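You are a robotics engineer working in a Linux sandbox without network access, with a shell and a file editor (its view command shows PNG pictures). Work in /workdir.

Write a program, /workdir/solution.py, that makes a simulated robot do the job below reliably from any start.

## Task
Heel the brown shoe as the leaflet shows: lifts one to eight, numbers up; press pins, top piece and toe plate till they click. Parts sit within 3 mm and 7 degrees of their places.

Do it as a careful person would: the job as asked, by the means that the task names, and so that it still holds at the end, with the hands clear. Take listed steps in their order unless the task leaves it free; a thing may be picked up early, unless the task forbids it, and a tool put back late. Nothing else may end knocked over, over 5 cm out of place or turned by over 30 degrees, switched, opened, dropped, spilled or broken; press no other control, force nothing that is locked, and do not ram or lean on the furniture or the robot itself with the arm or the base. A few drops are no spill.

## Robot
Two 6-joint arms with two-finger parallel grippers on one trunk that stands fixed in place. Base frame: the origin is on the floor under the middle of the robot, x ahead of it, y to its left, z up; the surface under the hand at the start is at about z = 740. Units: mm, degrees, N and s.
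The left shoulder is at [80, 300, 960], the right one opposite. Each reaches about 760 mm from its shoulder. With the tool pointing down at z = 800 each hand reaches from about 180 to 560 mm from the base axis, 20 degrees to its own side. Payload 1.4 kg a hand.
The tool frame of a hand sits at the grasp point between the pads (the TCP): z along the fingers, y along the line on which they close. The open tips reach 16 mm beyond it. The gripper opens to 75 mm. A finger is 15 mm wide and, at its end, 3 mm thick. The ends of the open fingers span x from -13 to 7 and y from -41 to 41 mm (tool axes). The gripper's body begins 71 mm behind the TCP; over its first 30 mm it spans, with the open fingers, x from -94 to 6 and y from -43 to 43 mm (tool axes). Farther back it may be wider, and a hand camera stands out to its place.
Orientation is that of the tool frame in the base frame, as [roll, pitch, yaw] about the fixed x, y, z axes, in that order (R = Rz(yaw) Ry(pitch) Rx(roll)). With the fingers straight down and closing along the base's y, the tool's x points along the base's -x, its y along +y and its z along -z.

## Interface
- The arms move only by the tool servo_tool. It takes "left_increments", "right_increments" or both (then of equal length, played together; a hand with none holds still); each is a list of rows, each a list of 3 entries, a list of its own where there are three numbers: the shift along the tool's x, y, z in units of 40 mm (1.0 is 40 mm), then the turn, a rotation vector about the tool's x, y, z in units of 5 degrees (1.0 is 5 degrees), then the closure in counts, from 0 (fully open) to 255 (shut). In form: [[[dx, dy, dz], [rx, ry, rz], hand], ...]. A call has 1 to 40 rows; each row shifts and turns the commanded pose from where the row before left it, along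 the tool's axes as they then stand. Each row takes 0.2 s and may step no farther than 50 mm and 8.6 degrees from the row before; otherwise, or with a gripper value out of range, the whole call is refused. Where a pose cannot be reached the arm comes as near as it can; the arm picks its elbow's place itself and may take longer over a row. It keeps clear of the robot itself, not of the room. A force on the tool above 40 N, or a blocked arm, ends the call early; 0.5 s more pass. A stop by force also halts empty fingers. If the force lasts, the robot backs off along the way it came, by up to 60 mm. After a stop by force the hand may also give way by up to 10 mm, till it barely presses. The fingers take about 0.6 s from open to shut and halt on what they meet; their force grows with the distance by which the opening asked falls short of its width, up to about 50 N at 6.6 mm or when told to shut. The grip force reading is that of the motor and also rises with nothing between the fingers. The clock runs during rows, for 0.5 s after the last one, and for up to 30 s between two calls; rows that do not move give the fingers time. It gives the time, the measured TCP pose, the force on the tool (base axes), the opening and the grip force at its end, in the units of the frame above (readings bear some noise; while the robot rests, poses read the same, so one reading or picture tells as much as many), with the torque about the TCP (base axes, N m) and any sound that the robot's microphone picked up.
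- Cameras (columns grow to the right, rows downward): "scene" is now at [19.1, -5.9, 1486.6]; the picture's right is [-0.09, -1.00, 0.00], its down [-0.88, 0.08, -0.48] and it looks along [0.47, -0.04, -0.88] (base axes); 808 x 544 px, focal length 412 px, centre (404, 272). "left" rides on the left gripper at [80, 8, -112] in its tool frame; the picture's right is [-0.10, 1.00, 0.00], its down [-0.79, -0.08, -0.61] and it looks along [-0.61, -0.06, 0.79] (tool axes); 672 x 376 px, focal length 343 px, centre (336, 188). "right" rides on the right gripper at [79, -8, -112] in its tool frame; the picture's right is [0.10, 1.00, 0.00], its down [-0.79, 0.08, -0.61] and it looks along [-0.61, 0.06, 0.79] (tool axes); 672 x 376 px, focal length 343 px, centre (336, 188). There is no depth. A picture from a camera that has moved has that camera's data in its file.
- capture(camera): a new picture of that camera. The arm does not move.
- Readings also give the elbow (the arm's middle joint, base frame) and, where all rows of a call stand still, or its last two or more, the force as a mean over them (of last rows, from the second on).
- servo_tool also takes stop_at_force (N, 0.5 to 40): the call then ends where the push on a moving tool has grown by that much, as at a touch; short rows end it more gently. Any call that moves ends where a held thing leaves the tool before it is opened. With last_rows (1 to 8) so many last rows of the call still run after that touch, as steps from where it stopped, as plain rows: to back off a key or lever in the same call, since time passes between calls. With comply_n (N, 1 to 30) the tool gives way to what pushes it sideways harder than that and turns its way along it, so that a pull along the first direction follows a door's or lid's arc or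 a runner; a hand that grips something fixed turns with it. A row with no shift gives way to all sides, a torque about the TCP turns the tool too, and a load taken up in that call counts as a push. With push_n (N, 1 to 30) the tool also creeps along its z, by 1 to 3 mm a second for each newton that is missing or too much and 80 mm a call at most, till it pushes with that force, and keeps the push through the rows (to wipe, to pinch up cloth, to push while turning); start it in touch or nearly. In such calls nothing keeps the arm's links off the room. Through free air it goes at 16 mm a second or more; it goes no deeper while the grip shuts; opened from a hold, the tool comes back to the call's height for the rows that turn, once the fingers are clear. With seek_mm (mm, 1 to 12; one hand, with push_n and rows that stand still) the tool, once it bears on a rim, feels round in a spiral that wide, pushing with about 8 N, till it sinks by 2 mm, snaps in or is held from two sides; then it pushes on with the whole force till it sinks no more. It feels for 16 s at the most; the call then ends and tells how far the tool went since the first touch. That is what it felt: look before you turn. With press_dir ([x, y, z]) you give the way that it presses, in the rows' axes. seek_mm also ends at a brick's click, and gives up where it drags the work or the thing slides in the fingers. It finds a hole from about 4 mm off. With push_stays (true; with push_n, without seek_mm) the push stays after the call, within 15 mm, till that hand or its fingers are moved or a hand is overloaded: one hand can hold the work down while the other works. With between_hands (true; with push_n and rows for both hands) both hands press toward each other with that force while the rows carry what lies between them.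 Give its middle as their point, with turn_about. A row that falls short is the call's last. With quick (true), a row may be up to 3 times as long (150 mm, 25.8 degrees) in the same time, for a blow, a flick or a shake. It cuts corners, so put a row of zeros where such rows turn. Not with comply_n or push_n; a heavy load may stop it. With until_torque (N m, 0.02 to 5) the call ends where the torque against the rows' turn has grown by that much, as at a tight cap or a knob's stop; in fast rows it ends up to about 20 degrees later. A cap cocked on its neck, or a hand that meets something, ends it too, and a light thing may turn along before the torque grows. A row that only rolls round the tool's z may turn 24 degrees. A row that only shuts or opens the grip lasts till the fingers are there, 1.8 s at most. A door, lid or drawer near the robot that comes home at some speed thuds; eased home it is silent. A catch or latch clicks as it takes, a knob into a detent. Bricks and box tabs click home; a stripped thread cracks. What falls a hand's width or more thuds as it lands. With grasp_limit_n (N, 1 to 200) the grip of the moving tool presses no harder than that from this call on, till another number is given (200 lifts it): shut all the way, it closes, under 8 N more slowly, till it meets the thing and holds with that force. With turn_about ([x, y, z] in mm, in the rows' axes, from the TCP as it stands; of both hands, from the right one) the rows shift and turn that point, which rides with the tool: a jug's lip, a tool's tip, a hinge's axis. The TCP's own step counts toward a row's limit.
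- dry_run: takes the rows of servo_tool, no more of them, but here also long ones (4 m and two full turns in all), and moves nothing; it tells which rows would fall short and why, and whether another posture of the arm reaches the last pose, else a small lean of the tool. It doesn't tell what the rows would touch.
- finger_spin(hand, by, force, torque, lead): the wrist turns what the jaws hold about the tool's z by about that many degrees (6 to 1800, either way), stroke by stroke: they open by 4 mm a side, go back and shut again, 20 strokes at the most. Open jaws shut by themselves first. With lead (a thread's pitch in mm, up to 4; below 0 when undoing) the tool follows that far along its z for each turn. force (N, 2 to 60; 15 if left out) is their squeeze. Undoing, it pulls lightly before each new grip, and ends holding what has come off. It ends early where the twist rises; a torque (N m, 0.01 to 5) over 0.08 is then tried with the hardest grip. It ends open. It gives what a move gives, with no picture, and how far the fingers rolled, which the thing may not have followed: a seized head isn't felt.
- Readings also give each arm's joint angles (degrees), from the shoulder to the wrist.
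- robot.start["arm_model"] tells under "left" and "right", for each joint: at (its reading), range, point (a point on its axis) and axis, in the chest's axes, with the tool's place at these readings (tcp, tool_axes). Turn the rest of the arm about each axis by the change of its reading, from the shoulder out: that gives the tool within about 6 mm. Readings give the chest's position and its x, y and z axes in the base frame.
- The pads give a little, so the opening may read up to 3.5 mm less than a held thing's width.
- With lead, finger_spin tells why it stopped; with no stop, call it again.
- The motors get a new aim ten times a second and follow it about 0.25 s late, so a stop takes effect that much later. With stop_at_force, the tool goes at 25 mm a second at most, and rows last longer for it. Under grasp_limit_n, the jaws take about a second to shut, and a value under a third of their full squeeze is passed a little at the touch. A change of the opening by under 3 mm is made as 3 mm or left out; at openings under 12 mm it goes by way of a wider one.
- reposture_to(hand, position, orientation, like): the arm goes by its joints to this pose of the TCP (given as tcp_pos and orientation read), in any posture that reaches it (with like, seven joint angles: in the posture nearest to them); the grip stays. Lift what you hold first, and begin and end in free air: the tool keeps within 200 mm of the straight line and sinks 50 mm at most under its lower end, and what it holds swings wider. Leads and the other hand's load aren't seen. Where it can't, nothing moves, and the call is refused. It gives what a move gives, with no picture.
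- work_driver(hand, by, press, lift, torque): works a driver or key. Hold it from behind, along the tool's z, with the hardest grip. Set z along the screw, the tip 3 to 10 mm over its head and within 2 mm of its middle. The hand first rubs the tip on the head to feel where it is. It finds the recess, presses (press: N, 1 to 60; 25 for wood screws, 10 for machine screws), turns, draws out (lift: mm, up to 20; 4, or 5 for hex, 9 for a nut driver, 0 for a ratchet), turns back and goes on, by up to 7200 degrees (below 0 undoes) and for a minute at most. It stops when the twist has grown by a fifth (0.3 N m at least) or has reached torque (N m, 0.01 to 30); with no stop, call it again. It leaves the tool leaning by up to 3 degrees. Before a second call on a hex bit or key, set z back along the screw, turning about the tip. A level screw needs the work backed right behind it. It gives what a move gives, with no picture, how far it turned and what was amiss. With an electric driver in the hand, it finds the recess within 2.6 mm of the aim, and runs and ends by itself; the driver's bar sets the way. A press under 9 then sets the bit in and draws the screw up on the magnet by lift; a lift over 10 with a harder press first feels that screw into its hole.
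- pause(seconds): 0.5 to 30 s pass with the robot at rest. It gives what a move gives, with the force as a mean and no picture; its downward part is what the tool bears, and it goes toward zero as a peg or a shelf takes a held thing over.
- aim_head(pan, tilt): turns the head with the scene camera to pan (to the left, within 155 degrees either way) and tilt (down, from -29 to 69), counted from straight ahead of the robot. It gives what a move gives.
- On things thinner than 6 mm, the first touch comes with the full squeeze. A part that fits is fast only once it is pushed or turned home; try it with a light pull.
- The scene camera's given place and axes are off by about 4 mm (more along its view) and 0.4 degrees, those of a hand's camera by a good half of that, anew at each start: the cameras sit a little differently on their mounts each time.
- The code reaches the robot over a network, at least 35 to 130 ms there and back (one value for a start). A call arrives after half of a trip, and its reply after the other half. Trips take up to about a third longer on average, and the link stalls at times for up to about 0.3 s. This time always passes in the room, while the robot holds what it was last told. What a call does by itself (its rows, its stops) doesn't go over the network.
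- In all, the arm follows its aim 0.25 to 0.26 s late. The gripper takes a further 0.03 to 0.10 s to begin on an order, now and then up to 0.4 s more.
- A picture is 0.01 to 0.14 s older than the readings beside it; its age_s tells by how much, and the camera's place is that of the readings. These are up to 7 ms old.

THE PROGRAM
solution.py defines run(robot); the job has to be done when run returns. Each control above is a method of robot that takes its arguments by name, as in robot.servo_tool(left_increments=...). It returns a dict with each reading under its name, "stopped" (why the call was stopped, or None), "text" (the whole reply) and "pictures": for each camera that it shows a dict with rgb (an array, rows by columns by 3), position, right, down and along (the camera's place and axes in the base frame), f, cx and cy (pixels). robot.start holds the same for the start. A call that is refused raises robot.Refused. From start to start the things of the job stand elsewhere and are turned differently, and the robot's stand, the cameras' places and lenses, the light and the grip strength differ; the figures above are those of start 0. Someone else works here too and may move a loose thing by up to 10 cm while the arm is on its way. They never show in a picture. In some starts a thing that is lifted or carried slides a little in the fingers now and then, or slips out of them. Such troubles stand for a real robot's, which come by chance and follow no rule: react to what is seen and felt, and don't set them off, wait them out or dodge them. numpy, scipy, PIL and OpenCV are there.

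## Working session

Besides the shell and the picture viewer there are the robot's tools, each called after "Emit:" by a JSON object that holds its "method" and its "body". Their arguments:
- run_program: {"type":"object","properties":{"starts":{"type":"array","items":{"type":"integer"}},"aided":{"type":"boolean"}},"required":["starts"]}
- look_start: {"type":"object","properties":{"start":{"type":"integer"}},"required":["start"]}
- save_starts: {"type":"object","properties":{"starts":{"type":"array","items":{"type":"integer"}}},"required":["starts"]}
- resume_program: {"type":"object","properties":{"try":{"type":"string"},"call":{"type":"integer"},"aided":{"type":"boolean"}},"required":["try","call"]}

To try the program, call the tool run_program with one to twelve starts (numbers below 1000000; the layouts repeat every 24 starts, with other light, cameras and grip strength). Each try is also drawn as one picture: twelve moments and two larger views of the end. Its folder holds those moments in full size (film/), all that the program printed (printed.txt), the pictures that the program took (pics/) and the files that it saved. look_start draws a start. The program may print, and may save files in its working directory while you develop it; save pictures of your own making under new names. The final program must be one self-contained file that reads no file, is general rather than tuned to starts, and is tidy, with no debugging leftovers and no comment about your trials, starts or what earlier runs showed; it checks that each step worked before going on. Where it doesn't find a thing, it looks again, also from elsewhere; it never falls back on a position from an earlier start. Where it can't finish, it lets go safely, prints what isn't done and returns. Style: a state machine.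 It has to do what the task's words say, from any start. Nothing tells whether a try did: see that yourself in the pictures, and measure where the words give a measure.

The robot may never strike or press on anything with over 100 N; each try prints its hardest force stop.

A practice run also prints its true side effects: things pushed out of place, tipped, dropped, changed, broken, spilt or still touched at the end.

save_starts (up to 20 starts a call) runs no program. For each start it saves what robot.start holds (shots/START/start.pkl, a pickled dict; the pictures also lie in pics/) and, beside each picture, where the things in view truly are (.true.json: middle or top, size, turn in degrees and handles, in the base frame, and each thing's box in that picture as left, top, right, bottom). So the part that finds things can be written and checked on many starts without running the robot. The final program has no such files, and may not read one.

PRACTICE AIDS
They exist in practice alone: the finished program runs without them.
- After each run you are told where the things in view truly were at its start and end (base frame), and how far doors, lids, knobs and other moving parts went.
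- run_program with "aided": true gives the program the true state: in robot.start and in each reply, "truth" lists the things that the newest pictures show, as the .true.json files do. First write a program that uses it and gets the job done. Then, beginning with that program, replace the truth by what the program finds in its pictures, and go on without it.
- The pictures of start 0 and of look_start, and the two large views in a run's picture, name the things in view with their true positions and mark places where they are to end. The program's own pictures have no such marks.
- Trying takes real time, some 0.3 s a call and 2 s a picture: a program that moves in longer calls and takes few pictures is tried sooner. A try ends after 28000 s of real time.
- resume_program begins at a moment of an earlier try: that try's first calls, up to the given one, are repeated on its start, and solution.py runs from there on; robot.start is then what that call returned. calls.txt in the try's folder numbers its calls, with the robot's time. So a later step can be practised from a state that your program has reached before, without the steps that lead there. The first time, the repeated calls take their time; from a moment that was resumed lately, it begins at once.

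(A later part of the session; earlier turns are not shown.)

```bash
cd /workdir; cat runs/009*/log.txt | grep -v found | sed 's/  */ /g' | cut -c1-170
```

```text
[0 0] look l 
[1 2] look r 
[5 8] look r L2:1.00/0.79 L4:0.99/1.00 L7:1.00/0.34
[7 12] look r L2:0.90/0.62 L7:1.00/1.00
[9 14] look r L4:0.95/0.27 L8:0.95/0.91
[12 19] look l shoe:1.00/0.43[-7.9 -7.6 -0.4 -0.6 -0.3 -2.9] L3:1.00/0.34 L5:1.00/0.89
[14 21] look l shoe:1.00/0.27[-3.6 -2. 0. 0. 0.4 0. ] block:0.92/1.00 L2:0.95/1.00 L3:1.00/1.00 top piece:1.00/1.00 toe plate:1.00/1.00
[16 23] look l shoe:1.00/0.83[ 2.3 -1.9 0.3 -0.4 0.1 0.3]
[16 23] []
[18 29] settle [0, 1, 2, 3, 4, 5] [ 50. 26. 109. 20. 101. 23.] dq [ 0.04 -0.08 0.23 -0.03 0.01 -0.16] dp [-0.87 0.79 -0.49]
[19 29] look l ~shoe:0.92/0.19[-1.2 -0.7 0.5 -0.1 0.1 -0. ] block:0.88/0.45 L2:0.99/1.00 L7:0.97/1.00 toe plate:0.87/1.00 pin 1:0.68/1.00[-0.1 0. 0.1 0.3 -0.2 0. ] pin 2:
[20 31] settle [2, 3, 4, 5] [ 50. 29. 112. 13. 100. 23.] dq [ 0.12 -0.24 0.2 -0.22 -0.06 -0.18] dp [-0.62 -0.73 0.96]
[21 34] settle [2, 3, 4, 5] [ 50. 29. 113. 11. 101. 23.] dq [-0.06 -0.01 -0.11 0.32 -0.04 -0.23] dp [-0.01 0.77 0.18]
[22 34] look l block:0.90/0.69 L2:0.99/1.00 L7:0.97/1.00 ~top piece:0.94/0.18 toe plate:0.91/1.00 pin 1:0.61/1.00[-0.1 0.1 0.1 0.3 -0. 0. ] pin 2:0.70/1.00
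[22 34] miss [ 0.66 -1.22 0. 0.02 0.17 0.74]
[23 35] opening 3.4
[24 35] look l block:0.95/0.71 L2:1.00/1.00 L7:0.97/1.00 ~top piece:0.94/0.18 toe plate:0.89/1.00 ~pin 1:0.56/0.53[ 0.2 0.1 -0.1 0.5 1.2 -0. ] pin 2:0.70/1.00
[24 35] inhand [19.07 -0.84 44.12 -5.41 -0.97 -0.62]
[25 42] settle [0, 1, 2, 3, 4, 5] [23. 28. 79. 43. 89. -0.] dq [-0.06 -0.08 -0.02 0.07 -0.13 -0.1 ] dp [-0.07 0.25 0.66]
[26 42] look l shoe:0.99/0.80[ 1.1 0.6 -0.8 0. -0.1 0.2] pin 1:0.97/0.53[ 0.4 -0.5 0.1 0.8 0. 0. ]
[26 42] inhand [18.86 -0.36 44.12 -5.83 -0.24 -0.51]
[27 45] settle [2, 3, 4, 5] [23. 28. 83. 39. 89. -1.] dq [-0. -0.01 -0.2 0.48 -0.06 0.05] dp [-0.99 0.19 0.54]
[28 47] settle [3, 4, 5] [23. 28. 83. 38. 89. -1.] dq [-0.02 -0.06 0.06 0.1 -0.15 -0.05] dp [-0.72 0.02 -0.06]
[29 50] settle [3, 4, 5] [23. 28. 83. 38. 89. -1.] dq [-0.04 -0.04 0.1 0.1 -0.12 0.01] dp [-0.8 0.3 -0.43]
[30 50] look l shoe:1.00/0.87[ 0.3 -0.1 0.5 -0.1 0.1 0. ] pin 1:0.97/0.53[ 0. -0.2 -0. 0.6 -0.4 0. ]
[30 50] pin at [-1.13 -0.18 6.54 -0.11 0.89 -1.1 ]
[31 52] settle [3, 4, 5] [23. 28. 83. 38. 89. -1.] dq [ 0.04 0.07 -0.1 0.24 -0.11 -0.05] dp [-0.72 -0.35 -0.32]
[32 55] settle [3, 4, 5] [23. 28. 83. 38. 89. -1.] dq [ 0.11 -0.07 0.04 0.06 -0. 0.01] dp [-0.74 -0.69 0.2 ]
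[33 57] settle [3, 4, 5] [23. 28. 83. 38. 89. -0.] dq [-0.11 -0.01 0.06 0.24 -0.06 -0.09] dp [-0.82 1.21 -0.61]
[34 57] look l shoe:0.99/0.81[ 0.1 0.2 -0.1 -0. -0. 0. ] pin 1:0.97/0.53[-0. -0.1 -0.1 0.7 -0.3 -0. ]
[34 57] pin at [-1.27 0.99 6.57 0.05 1.22 -0.03]
[35 60] settle [3, 4, 5] [23. 28. 83. 39. 89. -1.] dq [-0.08 0.02 -0.06 0.53 -0.13 -0.15] dp [-1.52 1.12 -0.51]
[36 62] settle [2, 3, 4, 5] [23. 28. 84. 38. 88. -1.] dq [ 0.02 0.04 0.15 -0.02 -0.06 0.05] dp [-0.76 -0.07 -1.2 ]
[37 65] settle [3, 4, 5] [23. 28. 84. 38. 89. -1.] dq [ 0.06 -0.04 0.13 0. -0.04 -0.01] dp [-0.77 -0.33 -0.45]
[38 65] look l shoe:1.00/0.86[ 0.1 0.1 -0.1 -0. -0. 0. ] pin 1:0.92/0.53[-0. -0.1 -0.1 0.5 -0.2 -0. ]
[38 65] pin at [-0.28 -0.6 4.59 -0.15 0.97 -1.01]
[39 66] pin at [ 0.79 -0.37 -1.52 -0.14 0.9 -0.92] [-1.1 1. 0.3]
[40 66] look l shoe:1.00/0.80[-0. 0.2 -0.4 0.1 0. 0. ] pin 1:0.87/0.53[-0.1 -0.1 0. 0.5 -0.1 -0. ]
[41 68] 4 pin at [ 0.46 -0.19 -2.02 -0.13 1.19 -0.99] [ 0.6 -0.2 3.5] [0.01 1.05 0.82 1.91 0.02 0.08]
[42 69] 8 pin at [-0.2 0.18 -5.83 -0.21 1.3 -0.95] [-2.4 0.7 4.5] [ 0.08 2.27 1.21 4.39 0.04 -0.01]
[43 70] 12 pin at [-1.61 -0.13 -8.82 -0.09 1.64 -1. ] [-4.1 0.8 9.2] [-0.09 3.51 2.51 5.68 -0.17 -0.01]
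[44 71] 16 pin at [ -2.88 -0.31 -10.42 -0.09 1.87 -1.01] [ 1.9 -1.5 14.7] [-0.03 4.97 3.48 7.31 -0.11 -0.03]
[45 72] !! servo_tool {'heard': 'snap'}
[45 72] 20 pin at [ -3.4 -0.39 -15.71 -0.06 2.17 -1.01] [-0.2 -0.1 16.5] [-0.02 5.84 4.2 9.55 -0.15 -0.03]
[46 73] 25 pin at [ -5.7 -0.7 -18.81 -0.1 2.64 -1.14] [ 2.3 -0.8 24.7] [-0.01 7.78 5.41 11.04 -0.06 0.06]
[47 74] 30 pin at [ -7.88 -1.88 -24.5 -0.14 3.25 -1.29] [ 4.5 -1.5 28.1] [-0.12 9.05 6.43 13.16 -0.09 -0.04]
[49 76] look l shoe:0.98/0.85[-1.2 1. -0.6 0.1 0. -0.1] pin 1:0.78/0.36[-0.8 -1.3 8.2 -0.1 -0.1 0. ]
[49 76] pin at [ 2.41 -0.45 -3.78 -0.04 0.86 -0.97]
[52 80] look l shoe:1.00/0.62[-0.7 -0.2 0.7 -0.1 -0. -0.2] L5:1.00/0.45 pin 1:0.77/1.00[-0.1 -0.1 1.9 0.7 0.4 -0. ]
[52 80] pin [-11.08 -0.04 -11.34 0.48 0.3 -0. ]
[54 86] settle [0, 1, 2, 3, 4, 5] [ 45. 19. 119. 16. 99. 19.] dq [-0.02 -0.47 -0.03 0.32 0.08 0.08] dp [0.2 0.28 2.8 ]
[55 86] look l shoe:0.97/0.25[ 0.1 0.1 -0. -0. -0. 0. ] block:0.89/0.75 L2:0.99/1.00 L8:0.83/0.39 toe plate:0.93/1.00 pin 2:0.66/1.00[-0.1 0.1 -0.1 -0. -0.1 0. ]
[56 88] settle [2, 3, 4, 5] [ 45. 24. 122. 8. 99. 19.] dq [ 0.05 -0.1 0.38 0.21 -0.06 -0.07] dp [-2.61 2. -1.32]
[57 91] settle [3, 4, 5] [ 45. 24. 123. 6. 99. 19.] dq [ 0.06 -0.02 0.09 -0.04 0.06 -0.08] dp [-0.39 0.17 -0.21]
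[58 91] look l block:0.91/0.85 L2:0.98/1.00 L7:0.97/1.00 top piece:1.00/0.33 toe plate:0.92/1.00 pin 2:0.64/1.00[-0.1 0.3 0.2 0.3 -0.1 0. ]
[58 91] miss [ 0.7 -0.77 -0.72 -0.12 0.6 0.12]
[59 92] opening 3.4
[60 92] look l block:0.94/0.87 L2:0.98/1.00 L7:0.93/1.00 L8:0.86/0.70 top piece:1.00/0.33 toe plate:0.91/1.00 ~pin 2:0.50/0.54[ 0.1 -0.2 0. 0.5 0.7 -0. ]
[60 92] inhand [19.59 -0.81 44.59 -5.61 -0.55 0.25]
[61 99] settle [0, 1, 2, 3, 4, 5] [21. 25. 83. 40. 88. -3.] dq [ 0.03 -0.1 -0.37 0.42 -0.17 -0.13] dp [-0.25 -0.56 2.3 ]
[62 99] look l shoe:1.00/0.69[ 1. 0.2 -0.5 0.1 -0. 0.1] pin 1:0.74/1.00 pin 2:0.97/0.54[ 0.4 -0.4 0.1 0.2 -0. -0. ]
[62 99] inhand [19.37 -0.35 44.59 -5.87 -0.03 0.27]
[63 102] settle [2, 3, 4, 5] [21. 25. 88. 36. 88. -3.] dq [ 0.06 -0.07 -0.04 0.64 0.06 0.05] dp [-2.32 0.47 -0.18]
[64 104] settle [3, 4, 5] [21. 25. 88. 35. 89. -2.] dq [ 0.17 0.03 -0.05 -0.08 0.1 0.12] dp [ 0.07 -1.35 0.2 ]
[65 107] settle [3, 4, 5] [21. 25. 88. 35. 89. -2.] dq [ 0.17 0.03 0.02 -0.09 0.03 0.05] dp [-0.26 -1.35 -0.18]
[66 107] look l shoe:0.99/0.73[-0.8 0.3 0.1 -0. -0. -0.1] pin 1:0.77/1.00 pin 2:1.00/0.54[ 0. -0.1 -0. 0.3 -0.3 -0. ]
[66 107] pin at [ 0.18 -0.05 6.75 0.28 0.25 1.05]
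[67 108] pin at [ 0.35 -0.28 -1.41 0.14 0.29 1.05] [ 1.3 -0.7 3.2]
[68 108] look l shoe:0.97/0.74[-0. 0.3 -0.4 0. 0. 0. ] pin 1:0.77/1.00 pin 2:0.90/0.53[-0.1 -0.3 0.1 0.3 -0.3 -0. ]
[69 110] 4 pin at [ 0.4 -0.1 -2.1 0.23 0.48 1. ] [-4.8 1.7 0.4] [0.06 0.86 1.03 1.86 0.06 0.06]
[70 111] 8 pin at [-0.42 -0.93 -4.79 0.32 0.6 0.94] [ 2. -0.5 7. ] [-0.15 2.27 1.4 4.28 -0.24 -0.03]
[71 112] 12 pin at [-1.49 -1.39 -8.6 0.26 0.92 0.89] [ 0.9 0.1 10.4] [-0.02 3.35 2.46 6.05 -0.11 0.01]
[72 113] !! servo_tool {'heard': 'snap'}
[72 113] 16 pin at [ -3.22 -1.42 -12.99 0.46 1.3 0.88] [ 1.3 1.1 12.1] [-0.11 4.67 3.2 7.91 -0.45 0.03]
[73 114] 20 pin at [ -4.62 -1.29 -16.38 0.57 1.69 0.93] [ 3.3 0. 19.5] [-0.04 5.9 4.39 9.35 -0.49 0.02]
[74 115] 25 pin at [ -6.28 -1.69 -18.87 0.59 1.95 0.92] [ 3. 0.8 24.2] [-0.06 7.7 5.36 11.47 -0.54 0.03]
[75 116] 30 pin at [ -8.25 -1.19 -24.16 0.71 2.47 0.88] [ 4.1 -1.6 29.2] [ 0.01 8.93 6.42 13.68 -0.68 0.19]
[77 118] look l shoe:0.99/0.74[ 1.3 -0.1 -0.1 0.1 0. 0.1] pin 1:0.72/0.81 pin 2:0.71/0.38[-0.7 -1.5 8.2 -0.2 -0.7 0. ]
[77 118] pin at [ 2.16 -0.17 -3.49 1.35 0.17 1.02]
[80 122] look l shoe:1.00/0.46[ 1.8 -0.5 -0.2 0. -0.1 0.2] L5:1.00/0.86 pin 1:0.77/1.00 pin 2:0.74/1.00[-0.1 -0.1 3.1 0.5 -0.1 -0. ]
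[80 122] pin [ 10.95 -0.05 -11.01 0.43 -0.09 0. ]
[82 129] settle [0, 1, 2, 3, 4, 5] [-15. 41. 95. 14. 81. -16.] dq [ 0.05 -0.05 0.35 -0.11 -0.09 -0.11] dp [-1.44 -0.98 -1.21]
[83 129] look l L1:0.97/1.00[-2.8 3.2 2. 0.2 -0.5 -0.8] L5:1.00/0.81
[84 132] settle [2, 3, 4, 5] [-15. 44. 96. 10. 80. -16.] dq [-0.1 0.14 -0.2 0.09 -0.06 0.05] dp [ 0.28 0.76 -0.29]
[85 132] look l L1:1.00/0.92[ 0.4 0.3 -0.1 -0.1 -0.3 0.1] L5:0.99/0.81
[85 132] miss [-0. -0.07 0.01 -0.04 -1.16 0.13]
[85 132] miss [-0. -0.07 0.01 -0.04 -1.16 0.13]
[86 133] opening 69.2
[87 139] settle [0, 1, 2, 3, 4, 5] [23. 26. 83. 42. 98. 17.] dq [ 0.08 -0.25 0.27 -0.19 -0.24 -0.03] dp [-0.81 -1.11 0.61]
[88 139] look l shoe:0.96/0.36[ 1. -0.5 -0.4 0.1 -0. 0.1] L1:0.99/0.86[-0.3 -0.4 -0.2 -0.3 -0.3 0.3] pin 1:0.86/0.78 ~pin 2:0.52/0.82
[88 139] inhand [-0.43 0.58 -0.1 -0.06 -1.35 0.42] 69.2
[89 142] settle [2, 3, 4, 5] [23. 26. 87. 37. 98. 17.] dq [-0.02 -0.07 0.51 -0.49 -0.4 -0.09] dp [-0.72 -0.75 -1.79]
[90 144] settle [3, 4, 5] [23. 26. 87. 36. 99. 17.] dq [ 0.03 -0.05 0.26 -0.18 -0.1 0.01] dp [-0.67 -0.35 -0.93]
[91 146] settle [2, 3, 4, 5] [23. 26. 87. 37. 99. 17.] dq [-0.03 -0.03 0. 0.1 -0.34 -0.03] dp [-0.63 -0.53 0.04]
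[92 146] look l shoe:0.95/0.36[0.2 0.3 0.3 0. 0. 0. ] L1:0.97/0.86[-0. -0.1 -0. 0. 0. -0. ] ~pin 1:0.33/0.54 ~pin 2:0.59/0.55
[92 146] lift at [-0.67 0.43 5.9 -0.51 -0.64 -0.02]
[93 149] settle [3, 4, 5] [23. 26. 87. 37. 99. 17.] dq [-0.09 0.03 -0.03 -0.35 -0.17 -0.03] dp [ 1.47 -0.38 0.38]
[94 152] settle [3, 4, 5] [23. 26. 87. 37. 98. 17.] dq [ 0.09 0.05 0.04 -0.12 -0.17 0.03] dp [-0.18 -1.31 -0.44]
[95 154] settle [3, 4, 5] [23. 26. 87. 37. 99. 17.] dq [-0.06 0.04 0.05 -0.13 -0.3 -0.1 ] dp [ 0.13 -0.37 -0.47]
[96 154] look l shoe:0.93/0.36[ 0.2 -0.1 -0.1 0.1 0. 0. ] L1:0.95/0.86[-0. -0. -0. 0. 0. -0.] ~pin 1:0.47/0.54 pin 2:0.63/0.55
[96 154] lift at [-0.66 -0.21 4.9 -0.66 -0.58 -0.05]
[97 157] settle [3, 4, 5] [23. 26. 87. 37. 99. 17.] dq [-0.03 -0.02 0.15 -0.2 -0.21 0.03] dp [-0.02 -0.45 -0.43]
[98 159] settle [3, 4, 5] [23. 26. 87. 36. 98. 17.] dq [-0.03 -0.03 0.02 -0.16 -0.32 -0.17] dp [ 0.27 -0.76 0.32]
[99 162] settle [3, 4, 5] [23. 26. 88. 36. 98. 17.] dq [ 0.03 -0.05 0.43 -0.4 -0.25 -0.12] dp [-0.73 -0.68 -1.54]
[100 162] look l shoe:0.97/0.39[ 0.1 -0. 0.1 0. 0. 0. ] L1:0.93/0.86[ 0. 0. 0. 0. -0. -0.] ~pin 1:0.36/0.49 ~pin 2:0.53/0.51
[100 162] lift at [-0.84 0.47 2.98 -0.82 -0.33 -0.18]
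[101 163] lift at [-3.07 0.05 1.68 -1.28 -0.18 -0.38] [-6.4 3.1 1.7]
[102 163] look l shoe:0.97/0.39[-1.3 1. -0.8 0.2 -0.1 -0.2] L1:0.95/0.86[ 0. 0. 0. 0. -0. -0.] ~pin 1:0.36/0.49 ~pin 2:0.49/0.53
[102 163] lift at [-1.37 -1.05 2.27 -1.39 -0.14 -0.15]
[103 164] lift at [ 0.62 -1.22 -25.14 -0.71 -0.26 0.09] [-4.8 0.8 0.5]
[106 168] look l shoe:0.99/0.44[ 0.9 -0.7 0.4 -0. 0.1 0.2] L1:1.00/0.65[-0.5 -0.2 0.5 1.6 1.1 -0.5] L5:1.00/0.36 pin 1:0.64/1.00 pin 2:0.74/1.00
[106 168] lift [-0.29 -0.14 4.64 1.48 1.09 -0.54]
[108 174] settle [0, 1, 2, 3, 4, 5] [ -0. 19. 132. -2. 88. -3.] dq [ 0.04 0.25 -0.02 -0.4 0.02 0.04] dp [ 1.03 -0.22 -0.79]
[109 174] look l L3:0.94/1.00[ 0.5 0.6 -0.6 0.1 -0.4 0.1] L5:1.00/1.00 L6:0.98/1.00
[110 177] settle [2, 3, 4, 5] [ -0. 23. 134. -8. 88. -3.] dq [-0.05 0.15 0.08 -0.09 -0.15 -0.11] dp [-0.71 -0.04 -1.07]
[111 179] settle [3, 4, 5] [ -0. 23. 134. -8. 88. -3.] dq [ 0.07 0.01 -0.08 -0.14 -0.05 -0.05] dp [ 1.08 -0.56 0.45]
[112 179] look l L3:0.96/0.98[-0.3 0.2 -0.3 0. -0.2 -0.1] L5:0.98/1.00 L6:0.96/0.95
[112 179] miss [ 0.22 1.34 -0.56 0.51 -0.31 0.06]
[112 179] miss [ 0.22 1.34 -0.56 0.51 -0.31 0.06]
[113 181] opening 63.8
[114 187] settle [0, 1, 2, 3, 4, 5] [23. 26. 82. 42. 99. 17.] dq [-0.01 -0.32 0.64 -0.26 -0.08 -0.07] dp [-1.56 0.59 -0.83]
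[115 187] look l shoe:0.98/0.28[-0.6 0.4 -0.3 0.1 -0. -0.1] L1:0.97/0.39 L3:0.99/0.85[ 0. -1. 0.2 -0.3 0.2 0.4] pin 1:0.68/0.84 pin 2:0.60/0.85
[115 187] inhand [-0.24 0.71 -0.54 0.3 -0.08 0.36] 63.8
[116 190] settle [2, 3, 4, 5] [23. 26. 87. 37. 99. 17.] dq [ 0.03 -0.08 0.52 -0.29 -0.2 -0.07] dp [-1.4 -0.23 -1.96]
[117 192] settle [3, 4, 5] [23. 26. 87. 37. 99. 17.] dq [ 0.06 0.05 0.33 -0.31 -0.07 0.03] dp [-0.56 -0.51 -1.88]
[118 195] settle [2, 3, 4, 5] [23. 26. 87. 37. 99. 17.] dq [ 0. -0.03 0.42 -0.3 -0.16 0.03] dp [-0.84 -0.2 -1.76]
[119 195] look l shoe:0.97/0.35[-0.5 0.5 0.3 0. 0.1 -0.1] L1:0.77/0.65 L3:0.96/0.85[-0. -0. -0. 0.1 0. -0.1] ~pin 1:0.47/0.54 ~pin 2:0.42/0.58
[119 195] lift at [-0. 0.41 4.06 -0.3 0.42 -0.1 ]
[120 196] lift at [-0.29 0.37 -3.21 -0.08 0.24 -0.1 ] [-0.8 -0.4 1.3]
[121 196] look l shoe:0.98/0.45[-0.1 0.1 -0.4 0. -0.1 0. ] L1:0.83/0.60 L3:0.91/0.71[-0. -0. -0. 0. -0. -0.] ~pin 1:0.27/1.00 ~pin 2:0.30/1.00
[121 196] lift at [-0.22 0.3 -2.9 -0.1 0.3 -0.18]
[122 198] lift at [ -0.35 -0.04 -23.41 -0.29 0.39 -0.14] [ 3.2 -0.7 1.7]
[125 201] look l shoe:1.00/0.44[ 0.8 -0.7 1.1 -0.1 0.1 -0. ] L3:0.93/0.70[-0.2 0.8 0.7 -0.1 0.1 0.1] L5:1.00/0.36 ~pin 1:0.55/1.00 pin 2:0.64/1.00
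[125 201] lift [-0.22 0.33 8.19 -0.02 0.11 -0. ]
[125 201] real time 296
```

```bash
cd /workdir && ls -la . src dev && wc -l src/*.py dev/*.py && cat src/1_*.py src/2_*.py
```

```text
.:
total 92
drwxr-xr-x  9 agent agent  4096 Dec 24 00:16 .
drwxr-xr-x 22 root  root   4096 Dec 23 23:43 ..
drwxr-xr-x  2 agent agent  4096 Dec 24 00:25 dev
drwxr-xr-x  2 agent agent  4096 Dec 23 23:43 pics
drwxr-xr-x 10 agent agent  4096 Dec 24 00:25 runs
drwxr-xr-x 34 agent agent  4096 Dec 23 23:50 shots
-rw-r--r--  1 agent agent 54261 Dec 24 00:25 solution.py
drwxr-xr-x  2 agent agent  4096 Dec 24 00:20 src
drwxr-xr-x  3 agent agent  4096 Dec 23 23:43 start0
drwxr-xr-x  2 agent agent  4096 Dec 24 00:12 v

dev:
total 913680
drwxr-xr-x 2 agent agent      4096 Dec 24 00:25 .
drwxr-xr-x 9 agent agent      4096 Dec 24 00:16 ..
-rw-r--r-- 1 agent agent  90620892 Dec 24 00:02 a1.pkl
-rw-r--r-- 1 agent agent       697 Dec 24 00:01 a1.py
-rw-r--r-- 1 agent agent      1174 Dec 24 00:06 a10.py
-rw-r--r-- 1 agent agent 182875550 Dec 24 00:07 a11.pkl
-rw-r--r-- 1 agent agent      5732 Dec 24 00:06 a11.py
-rw-r--r-- 1 agent agent  90621187 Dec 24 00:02 a2.pkl
-rw-r--r-- 1 agent agent      2880 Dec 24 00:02 a2.py
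-rw-r--r-- 1 agent agent      1055 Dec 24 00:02 a3.py
-rw-r--r-- 1 agent agent       616 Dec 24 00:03 a4.py
-rw-r--r-- 1 agent agent 183178694 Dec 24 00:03 a5.pkl
-rw-r--r-- 1 agent agent      2387 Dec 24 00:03 a5.py
-rw-r--r-- 1 agent agent    161260 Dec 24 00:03 a6.pkl
-rw-r--r-- 1 agent agent      1104 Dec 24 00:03 a6.py
-rw-r--r-- 1 agent agent 184674494 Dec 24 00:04 a7.pkl
-rw-r--r-- 1 agent agent      2020 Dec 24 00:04 a7.py
-rw-r--r-- 1 agent agent      1072 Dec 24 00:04 a8.py
-rw-r--r-- 1 agent agent 185980022 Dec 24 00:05 a9.pkl
-rw-r--r-- 1 agent agent      3396 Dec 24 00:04 a9.py
-rw-r--r-- 1 agent agent      1511 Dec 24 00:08 b1.py
-rw-r--r-- 1 agent agent       650 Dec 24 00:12 b2.py
-rw-r--r-- 1 agent agent      2888 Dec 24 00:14 b3.py
-rw-r--r-- 1 agent agent       321 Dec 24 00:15 b4.py
-rw-r--r-- 1 agent agent  17252924 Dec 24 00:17 b5.pkl
-rw-r--r-- 1 agent agent      1117 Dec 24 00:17 b5.py
-rw-r--r-- 1 agent agent      1029 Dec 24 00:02 ba.py
-rw-r--r-- 1 agent agent      2351 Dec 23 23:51 base.py
-rw-r--r-- 1 agent agent      1353 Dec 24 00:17 c1.py
-rw-r--r-- 1 agent agent       633 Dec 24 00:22 c2.py
-rw-r--r-- 1 agent agent      1403 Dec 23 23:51 e1.py
-rw-r--r-- 1 agent agent      2981 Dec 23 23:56 e2.py
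-rw-r--r-- 1 agent agent      1857 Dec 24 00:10 e3.py
-rw-r--r-- 1 agent agent       392 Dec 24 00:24 ed.py
-rw-r--r-- 1 agent agent      2689 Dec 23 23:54 kin.py
-rw-r--r-- 1 agent agent      1489 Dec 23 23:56 kin_only.py
-rw-r--r-- 1 agent agent       624 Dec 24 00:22 load.py
-rw-r--r-- 1 agent agent     47171 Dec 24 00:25 main.py
-rw-r--r-- 1 agent agent      6337 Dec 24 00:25 mock.py
-rw-r--r-- 1 agent agent      1070 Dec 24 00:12 plot.py
-rw-r--r-- 1 agent agent      1710 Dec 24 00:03 sba.py
-rw-r--r-- 1 agent agent       609 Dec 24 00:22 sh.py
-rw-r--r-- 1 agent agent       694 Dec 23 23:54 show.py
-rw-r--r-- 1 agent agent      2889 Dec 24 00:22 tail.py
-rw-r--r-- 1 agent agent      5982 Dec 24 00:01 vis0.py
-rw-r--r-- 1 agent agent      4201 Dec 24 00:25 x1.py

src:
total 68
drwxr-xr-x 2 agent agent  4096 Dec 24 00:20 .
drwxr-xr-x 9 agent agent  4096 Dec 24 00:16 ..
-rw-r--r-- 1 agent agent  2314 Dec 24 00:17 1_geometry.py
-rw-r--r-- 1 agent agent  8073 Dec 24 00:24 2_shapes.py
-rw-r--r-- 1 agent agent 12496 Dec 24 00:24 3_vision.py
-rw-r--r-- 1 agent agent 13117 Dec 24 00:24 4_world.py
-rw-r--r-- 1 agent agent  5765 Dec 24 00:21 5_arm.py
-rw-r--r-- 1 agent agent  5406 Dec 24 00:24 6_bench.py
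    89 src/1_geometry.py
   163 src/2_shapes.py
   221 src/3_vision.py
   273 src/4_world.py
   117 src/5_arm.py
   114 src/6_bench.py
    14 dev/a1.py
    19 dev/a10.py
    63 dev/a11.py
    49 dev/a2.py
    17 dev/a3.py
    10 dev/a4.py
    41 dev/a5.py
    21 dev/a6.py
    28 dev/a7.py
    16 dev/a8.py
    46 dev/a9.py
    28 dev/b1.py
    14 dev/b2.py
    48 dev/b3.py
     6 dev/b4.py
    18 dev/b5.py
    20 dev/ba.py
    44 dev/base.py
    18 dev/c1.py
    11 dev/c2.py
    32 dev/e1.py
    35 dev/e2.py
    35 dev/e3.py
     9 dev/ed.py
    46 dev/kin.py
    27 dev/kin_only.py
    12 dev/load.py
   977 dev/main.py
    87 dev/mock.py
    17 dev/plot.py
    27 dev/sba.py
     8 dev/sh.py
    12 dev/show.py
    49 dev/tail.py
   107 dev/vis0.py
    57 dev/x1.py
  3045 total
"""Heels the brown shoe: two pins, lifts one to eight, the top piece and the toe plate.

The hand cameras find each thing by its outline. One Kalman filter holds the places of the
things together with the errors of the arms, and every picture refines both. A state machine
(class Job) takes the parts in the leaflet's order and checks each step before the next.
Units: mm, degrees, N. Poses are 4 x 4 matrices; a step is a small shift and turn (6 numbers).
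"""
import functools
import itertools
from typing import NamedTuple

import cv2
import numpy as np

RAD = np.pi / 180
UP = np.array([0.0, 0.0, 1.0])


# ---------------------------------------------------------------- rigid motions

def unit(vectors):
    return vectors / (np.linalg.norm(vectors, axis=-1, keepdims=True) + 1e-12)


def turn(vector):
    return cv2.Rodrigues(np.asarray(vector, float) * RAD)[0]


def turn_of(rotation):
    return cv2.Rodrigues(np.ascontiguousarray(rotation))[0].ravel() / RAD


def squared_up(axes):
    """The rotation whose columns are nearest to the three given axes."""
    u, _, v = np.linalg.svd(np.array(axes, float).T)
    return u @ v


def pose(rotation, position=(0, 0, 0)):
    result = np.eye(4)
    result[:3, :3], result[:3, 3] = rotation, position
    return result


def shift(x=0.0, y=0.0, z=0.0):
    return pose(np.eye(3), (x, y, z))


def spin(x=0.0, y=0.0, z=0.0):
    return pose(turn((x, y, z)))


def inverse(frame):
    return pose(frame[:3, :3].T, -frame[:3, :3].T @ frame[:3, 3])


def carry(frame, points):
    return np.asarray(points, float) @ frame[:3, :3].T + frame[:3, 3]


def step(values):
    return pose(turn(values[3:]), values[:3])


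def step_between(first, second):
    change = inverse(first) @ second
    return np.r_[change[:3, 3], turn_of(change[:3, :3])]


def adjoint(frame):
    """Takes a step in the frame's own axes to the same motion about the outer origin."""
    result = np.zeros((6, 6))
    result[:3, :3] = result[3:, 3:] = frame[:3, :3]
    result[:3, 3:] = np.cross(frame[:3, 3], frame[:3, :3].T).T * RAD
    return result


def heading(vector):
    return np.arctan2(vector[1], vector[0]) / RAD


def lean_of(frame):
    return np.arccos(np.clip(frame[2, 2], -1, 1)) / RAD


def levelled(frame):
    return pose(turn(UP * heading(frame[:3, 0])), frame[:3, 3])


# ---------------------------------------------------------------- shapes of the things
# Flat things and the shoe: origin on the top face between the two holes, x toward the back of
# the heel. Pins: origin at the lower end, z along the pin.

BOARD_Z = 749.0
REST_HEIGHT = 9.0
BLOCK_HEIGHT = 15.8
SEAT_HEIGHT = 122.4
LIFT_THICKNESS = 4.0
PIN_LENGTH, PIN_RADIUS, PIN_DEPTH = 51.0, 2.5, 14.0
HOLE_X, BREAST_X, BLOCK_HOLE_X = 11.0, -23.0, 22.5
TOE = np.array([-210.1, -4.0, 36.1])
STAND = np.array([(-91, 0, -117), (125, 60, 6)])  # middle and half size of the shoe's foot plate

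SOLE = [
    (-124.7, 46.4, 36.1), (-133.2, 47.5, 36.1), (-143.4, 48.0, 36.1), (-156.1, 47.1, 36.1),
    (-166.4, 45.5, 36.1), (-176.4, 43.3, 36.1), (-188.7, 38.8, 36.1), (-203.5, 32.1, 36.1),
    (-211.2, 27.9, 36.1), (-225.0, 19.3, 36.1), (-229.5, 15.4, 36.1), (-233.6, 9.7, 36.1),
    (-233.6, -15.7, 36.1), (-228.4, -23.4, 36.1), (-221.1, -28.5, 36.1), (-213.1, -33.1, 36.1),
    (-198.8, -39.8, 36.1), (-190.6, -42.6, 36.1), (-177.1, -46.2, 36.1), (-167.5, -46.8, 36.1),
    (-144.1, -46.3, 36.1), (-133.3, -44.1, 36.1), (-122.5, -39.2, 36.1), (-112.9, -34.8, 34.6),
    (-98.0, -29.2, 29.3), (-84.2, -24.8, 22.3), (-75.8, -24.0, 17.6), (-65.9, -24.4, 12.2),
    (-56.9, -25.2, 7.7), (-48.7, -26.1, 4.3), (-41.7, -26.9, 2.0), (-34.5, -28.0, 0.7),
    (-25.8, -29.8, 0), (-17.3, -31.5, 0), (-9.6, -32.7, 0), (23.2, -32.6, 0), (31.4, -30.3, 0),
    (39.6, -25.8, 0), (44.4, -21.6, 0), (48.3, -15.5, 0), (51.4, -5.9, 0), (51.5, 5.4, 0),
    (50.2, 10.5, 0), (47.4, 17.7, 0), (41.8, 24.7, 0), (32.2, 30.3, 0), (22.9, 32.9, 0),
    (11.2, 34.0, 0), (2.8, 34.5, 0), (-12.9, 34.5, 0), (-29.2, 34.0, 0.1), (-37.4, 33.7, 1.0),
    (-45.7, 33.8, 3.4), (-54.1, 34.1, 6.5), (-62.4, 34.5, 10.2), (-70.5, 35.2, 14.6),
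    (-78.3, 36.1, 19.1), (-85.6, 37.6, 23.1), (-101.3, 42.0, 30.7), (-109.2, 43.8, 33.4),
    (-117.8, 45.4, 35.6)]
PLATE_HALF = [(7.2, 33.0), (-8.0, 24.7), (-17.1, 18.3), (-21.4, 11.9)]

# The numerals 1 to 8 as 12 x 16 bitmaps of 1 mm dots; each lift bears its numeral twice.
NUMERALS = [np.unpackbits(np.frombuffer(bytes.fromhex(bits), np.uint8)).reshape(16, 12) for bits in (
    "0000701f03702700700700700700700700700703fe3fe000",
    "0001f83fc79e70e00e01e03c0780f01e03c07807fe7fe7fe",
    "0001f83fc71c70e00c01c0780f801c00e20e70e3fc3fc000",
    "00003c07c07c0fc0dc19c39c31c61cffffff01c01c01c000",
    "0003fc3fc3003003003783fc30e00e00600e70e3fc1f8000",
    "0001f83fc79c7007007f8ffc79c70e70e70e71e3fc3f80e0",
    "0007fe7fe00e00c01c0180380700700e00e00e00c00c0000",
    "0003fc7fc71e70e70e39c1f83fc70e70e70e70e7fe3fc0f0")]
NUMERAL_Y = (13.1, -13.9)

# The hand, in its tool frame; a finger's y counts from its inner face.
FINGERTIP = np.array([2.0, 0.0, 12.3])  # the middle of a finger's rounded end
FINGER_LINES = [((6.15, 2.31, 15.14), (6.31, 7.22, -12.88), 12),
                ((6.31, 7.22, -12.88), (6.70, 20.09, -44.59), 16),
                ((-2.37, -0.04, 16.80), (-16.80, -0.09, 1.31), 10),
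                ((-16.80, -0.09, 1.31), (-48.40, 1.85, -35.20), 12)]
FINGER_HULL = [(6, 0, 16), (6, 2.5, 15), (-2, 0, 16), (-17, 0, 1), (-78, 2, -70), (6.5, 7.2, -13),
               (7, 0, -70), (7, 20, -45), (7, 24, -56), (7, 24, -70)]


def both_fingers(points, opening):
    points = np.asarray(points, float) + (0, opening / 2, 0)
    return [points, points * (1, -1, 1)]


def along_line(start, end, count):
    start, end = np.array(start, float), np.array(end, float)
    shares = (np.arange(count)[:, None] + 0.5) / count
    return start + shares * (end - start), np.tile(unit(end - start), (count, 1))


def joined(pieces):
    return tuple(np.concatenate(column) for column in zip(*pieces))


class Slab:
    """A plate with a counterclockwise outline, round holes or rivets, and a colour or number."""
    size_doubt = 0.003

    def __init__(self, outline, thickness, marks, radius, face, spacing=2.5, depth=None, plain=False):
        self.outline = np.array([(*corner, 0)[:3] for corner in outline], float)
        self.thickness, self.face = thickness, face
        self.rim, self.rim_way = joined(
            along_line(a, b, max(1, round(np.linalg.norm(b - a) / spacing)))
            for a, b in zip(self.outline, np.roll(self.outline, -1, 0)))
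        ring = np.array([turn(UP * angle)[:, 0] for angle in range(0, 360, 30)])
        self.marks = [(mark + radius * ring, np.cross(UP, ring)) for mark in np.array(marks, float)]
        self.corners = np.vstack([self.outline, self.outline - UP * (depth or thickness)])
        self.middle = (self.outline.min(0) + self.outline.max(0)) / 2
        self.size = np.ptp(self.outline, axis=0)
        self.plain = ((self.rim - self.middle) * (0.75, 0.35, 1) + self.middle)[:None if plain else 0:7]
        self.doubt = np.r_[0.1, 0.1, 0.1, 25 / self.size[1], 25 / self.size[0], 8 / self.size.max()]

    def edges(self, eye, focal):
        """Points and directions of the edges that stand apart when seen from the eye."""
        sight = eye - self.rim
        wall = unit(np.cross(sight, self.rim_way))[:, 2] * self.thickness
        wall *= focal / np.linalg.norm(sight, axis=1)
        lower = wall > 3.5
        upper = (lower | (wall < 0.6)) & (unit(sight)[:, 2] > 0.15)
        return joined([(self.rim[upper], self.rim_way[upper]), *self.marks,
                       (self.rim[lower] - UP * self.thickness, self.rim_way[lower])])

    def hulls(self):
        return [self.corners]


class Rod:
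    """A pin with chamfered ends."""
    corners = np.array(list(itertools.product((-2, 2), (-2, 2), (0, PIN_LENGTH))), float)
    middle = UP * PIN_LENGTH / 2
    doubt = np.array([0.15, 0.15, 0.4, 0.5, 0.5, 1000])
    size_doubt = 0.05

    def edges(self, eye, focal):
        side = unit(np.cross(UP, eye))
        pieces = [along_line(way * PIN_RADIUS + 2 * UP, way * PIN_RADIUS + (PIN_LENGTH - 2) * UP, 30)
                  for way in (side, -side)]
        for end, outward in ((0, -UP), (PIN_LENGTH, UP)):
            sight = unit(eye - end * UP)
            ahead = unit(outward - sight * (outward @ sight))
            ways = np.array([turn(sight * angle) @ ahead for angle in range(-45, 46, 15)])
            radial = unit(ways * (1, 1, 0))
            face, shoulder = radial * (PIN_RADIUS - 1), radial * PIN_RADIUS - outward
            points = np.where(((face - shoulder) * ways).sum(1, keepdims=True) > 0, face, shoulder)
            pieces.append((points + end * UP, np.cross(sight, ways)))
        return joined(pieces)

    def hulls(self):
        return [self.corners]


class Fingers:
    """The two fingers of a hand at its present opening."""
    middle = np.zeros(3)
    doubt = np.array([0.2, 0.2, 0.2, 0.2, 0.2, 0.2])
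    size_doubt = 0.002
    opening = 0.0

    def edges(self, eye, focal):
        return joined(along_line(*line, count) for *ends, count in FINGER_LINES
                      for line in both_fingers(ends, self.opening))

    def hulls(self):
        return both_fingers(FINGER_HULL, self.opening)


def heel_outline(layer):
    radius = 31.0 - layer
    centre = BREAST_X + 72.55 - 2.6 * layer - radius
    back = [(centre + radius * np.cos(a), radius * np.sin(a)) for a in np.linspace(-90, 90, 25) * RAD]
    return [(BREAST_X, radius), (BREAST_X, -radius), *back]


HEEL_HOLES = [(-HOLE_X, 0, 0), (HOLE_X, 0, 0)]
RIVETS = [(0, -10, 0), (0, 10, 0)]
PINS = ["pin 1", "pin 2"]
LIFTS = [f"lift {number}" for number in range(1, 9)]
SHAPES = {
    "shoe": Slab(SOLE, 4.5, [*HEEL_HOLES, *(TOE + RIVETS)], 2.9, "tan, drilled", spacing=3.5, depth=50, plain=True),
    "block": Slab([(42.5, 15), (-42.5, 15), (-42.5, -15), (42.5, -15)], BLOCK_HEIGHT,
                  [(-BLOCK_HOLE_X, 0, 0), (BLOCK_HOLE_X, 0, 0)], 3.2, "tan, drilled"),
    **{name: Slab(heel_outline(layer), LIFT_THICKNESS, HEEL_HOLES, 2.95, layer)
       for layer, name in enumerate(LIFTS, 1)},
    "top piece": Slab(heel_outline(9), 7.5, [], 0, "black"),
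    "toe plate": Slab(PLATE_HALF + [(x, -y) for x, y in PLATE_HALF[::-1]], 3.5, RIVETS, 2.7, "grey"),
    **{name: Rod() for name in PINS}}
```

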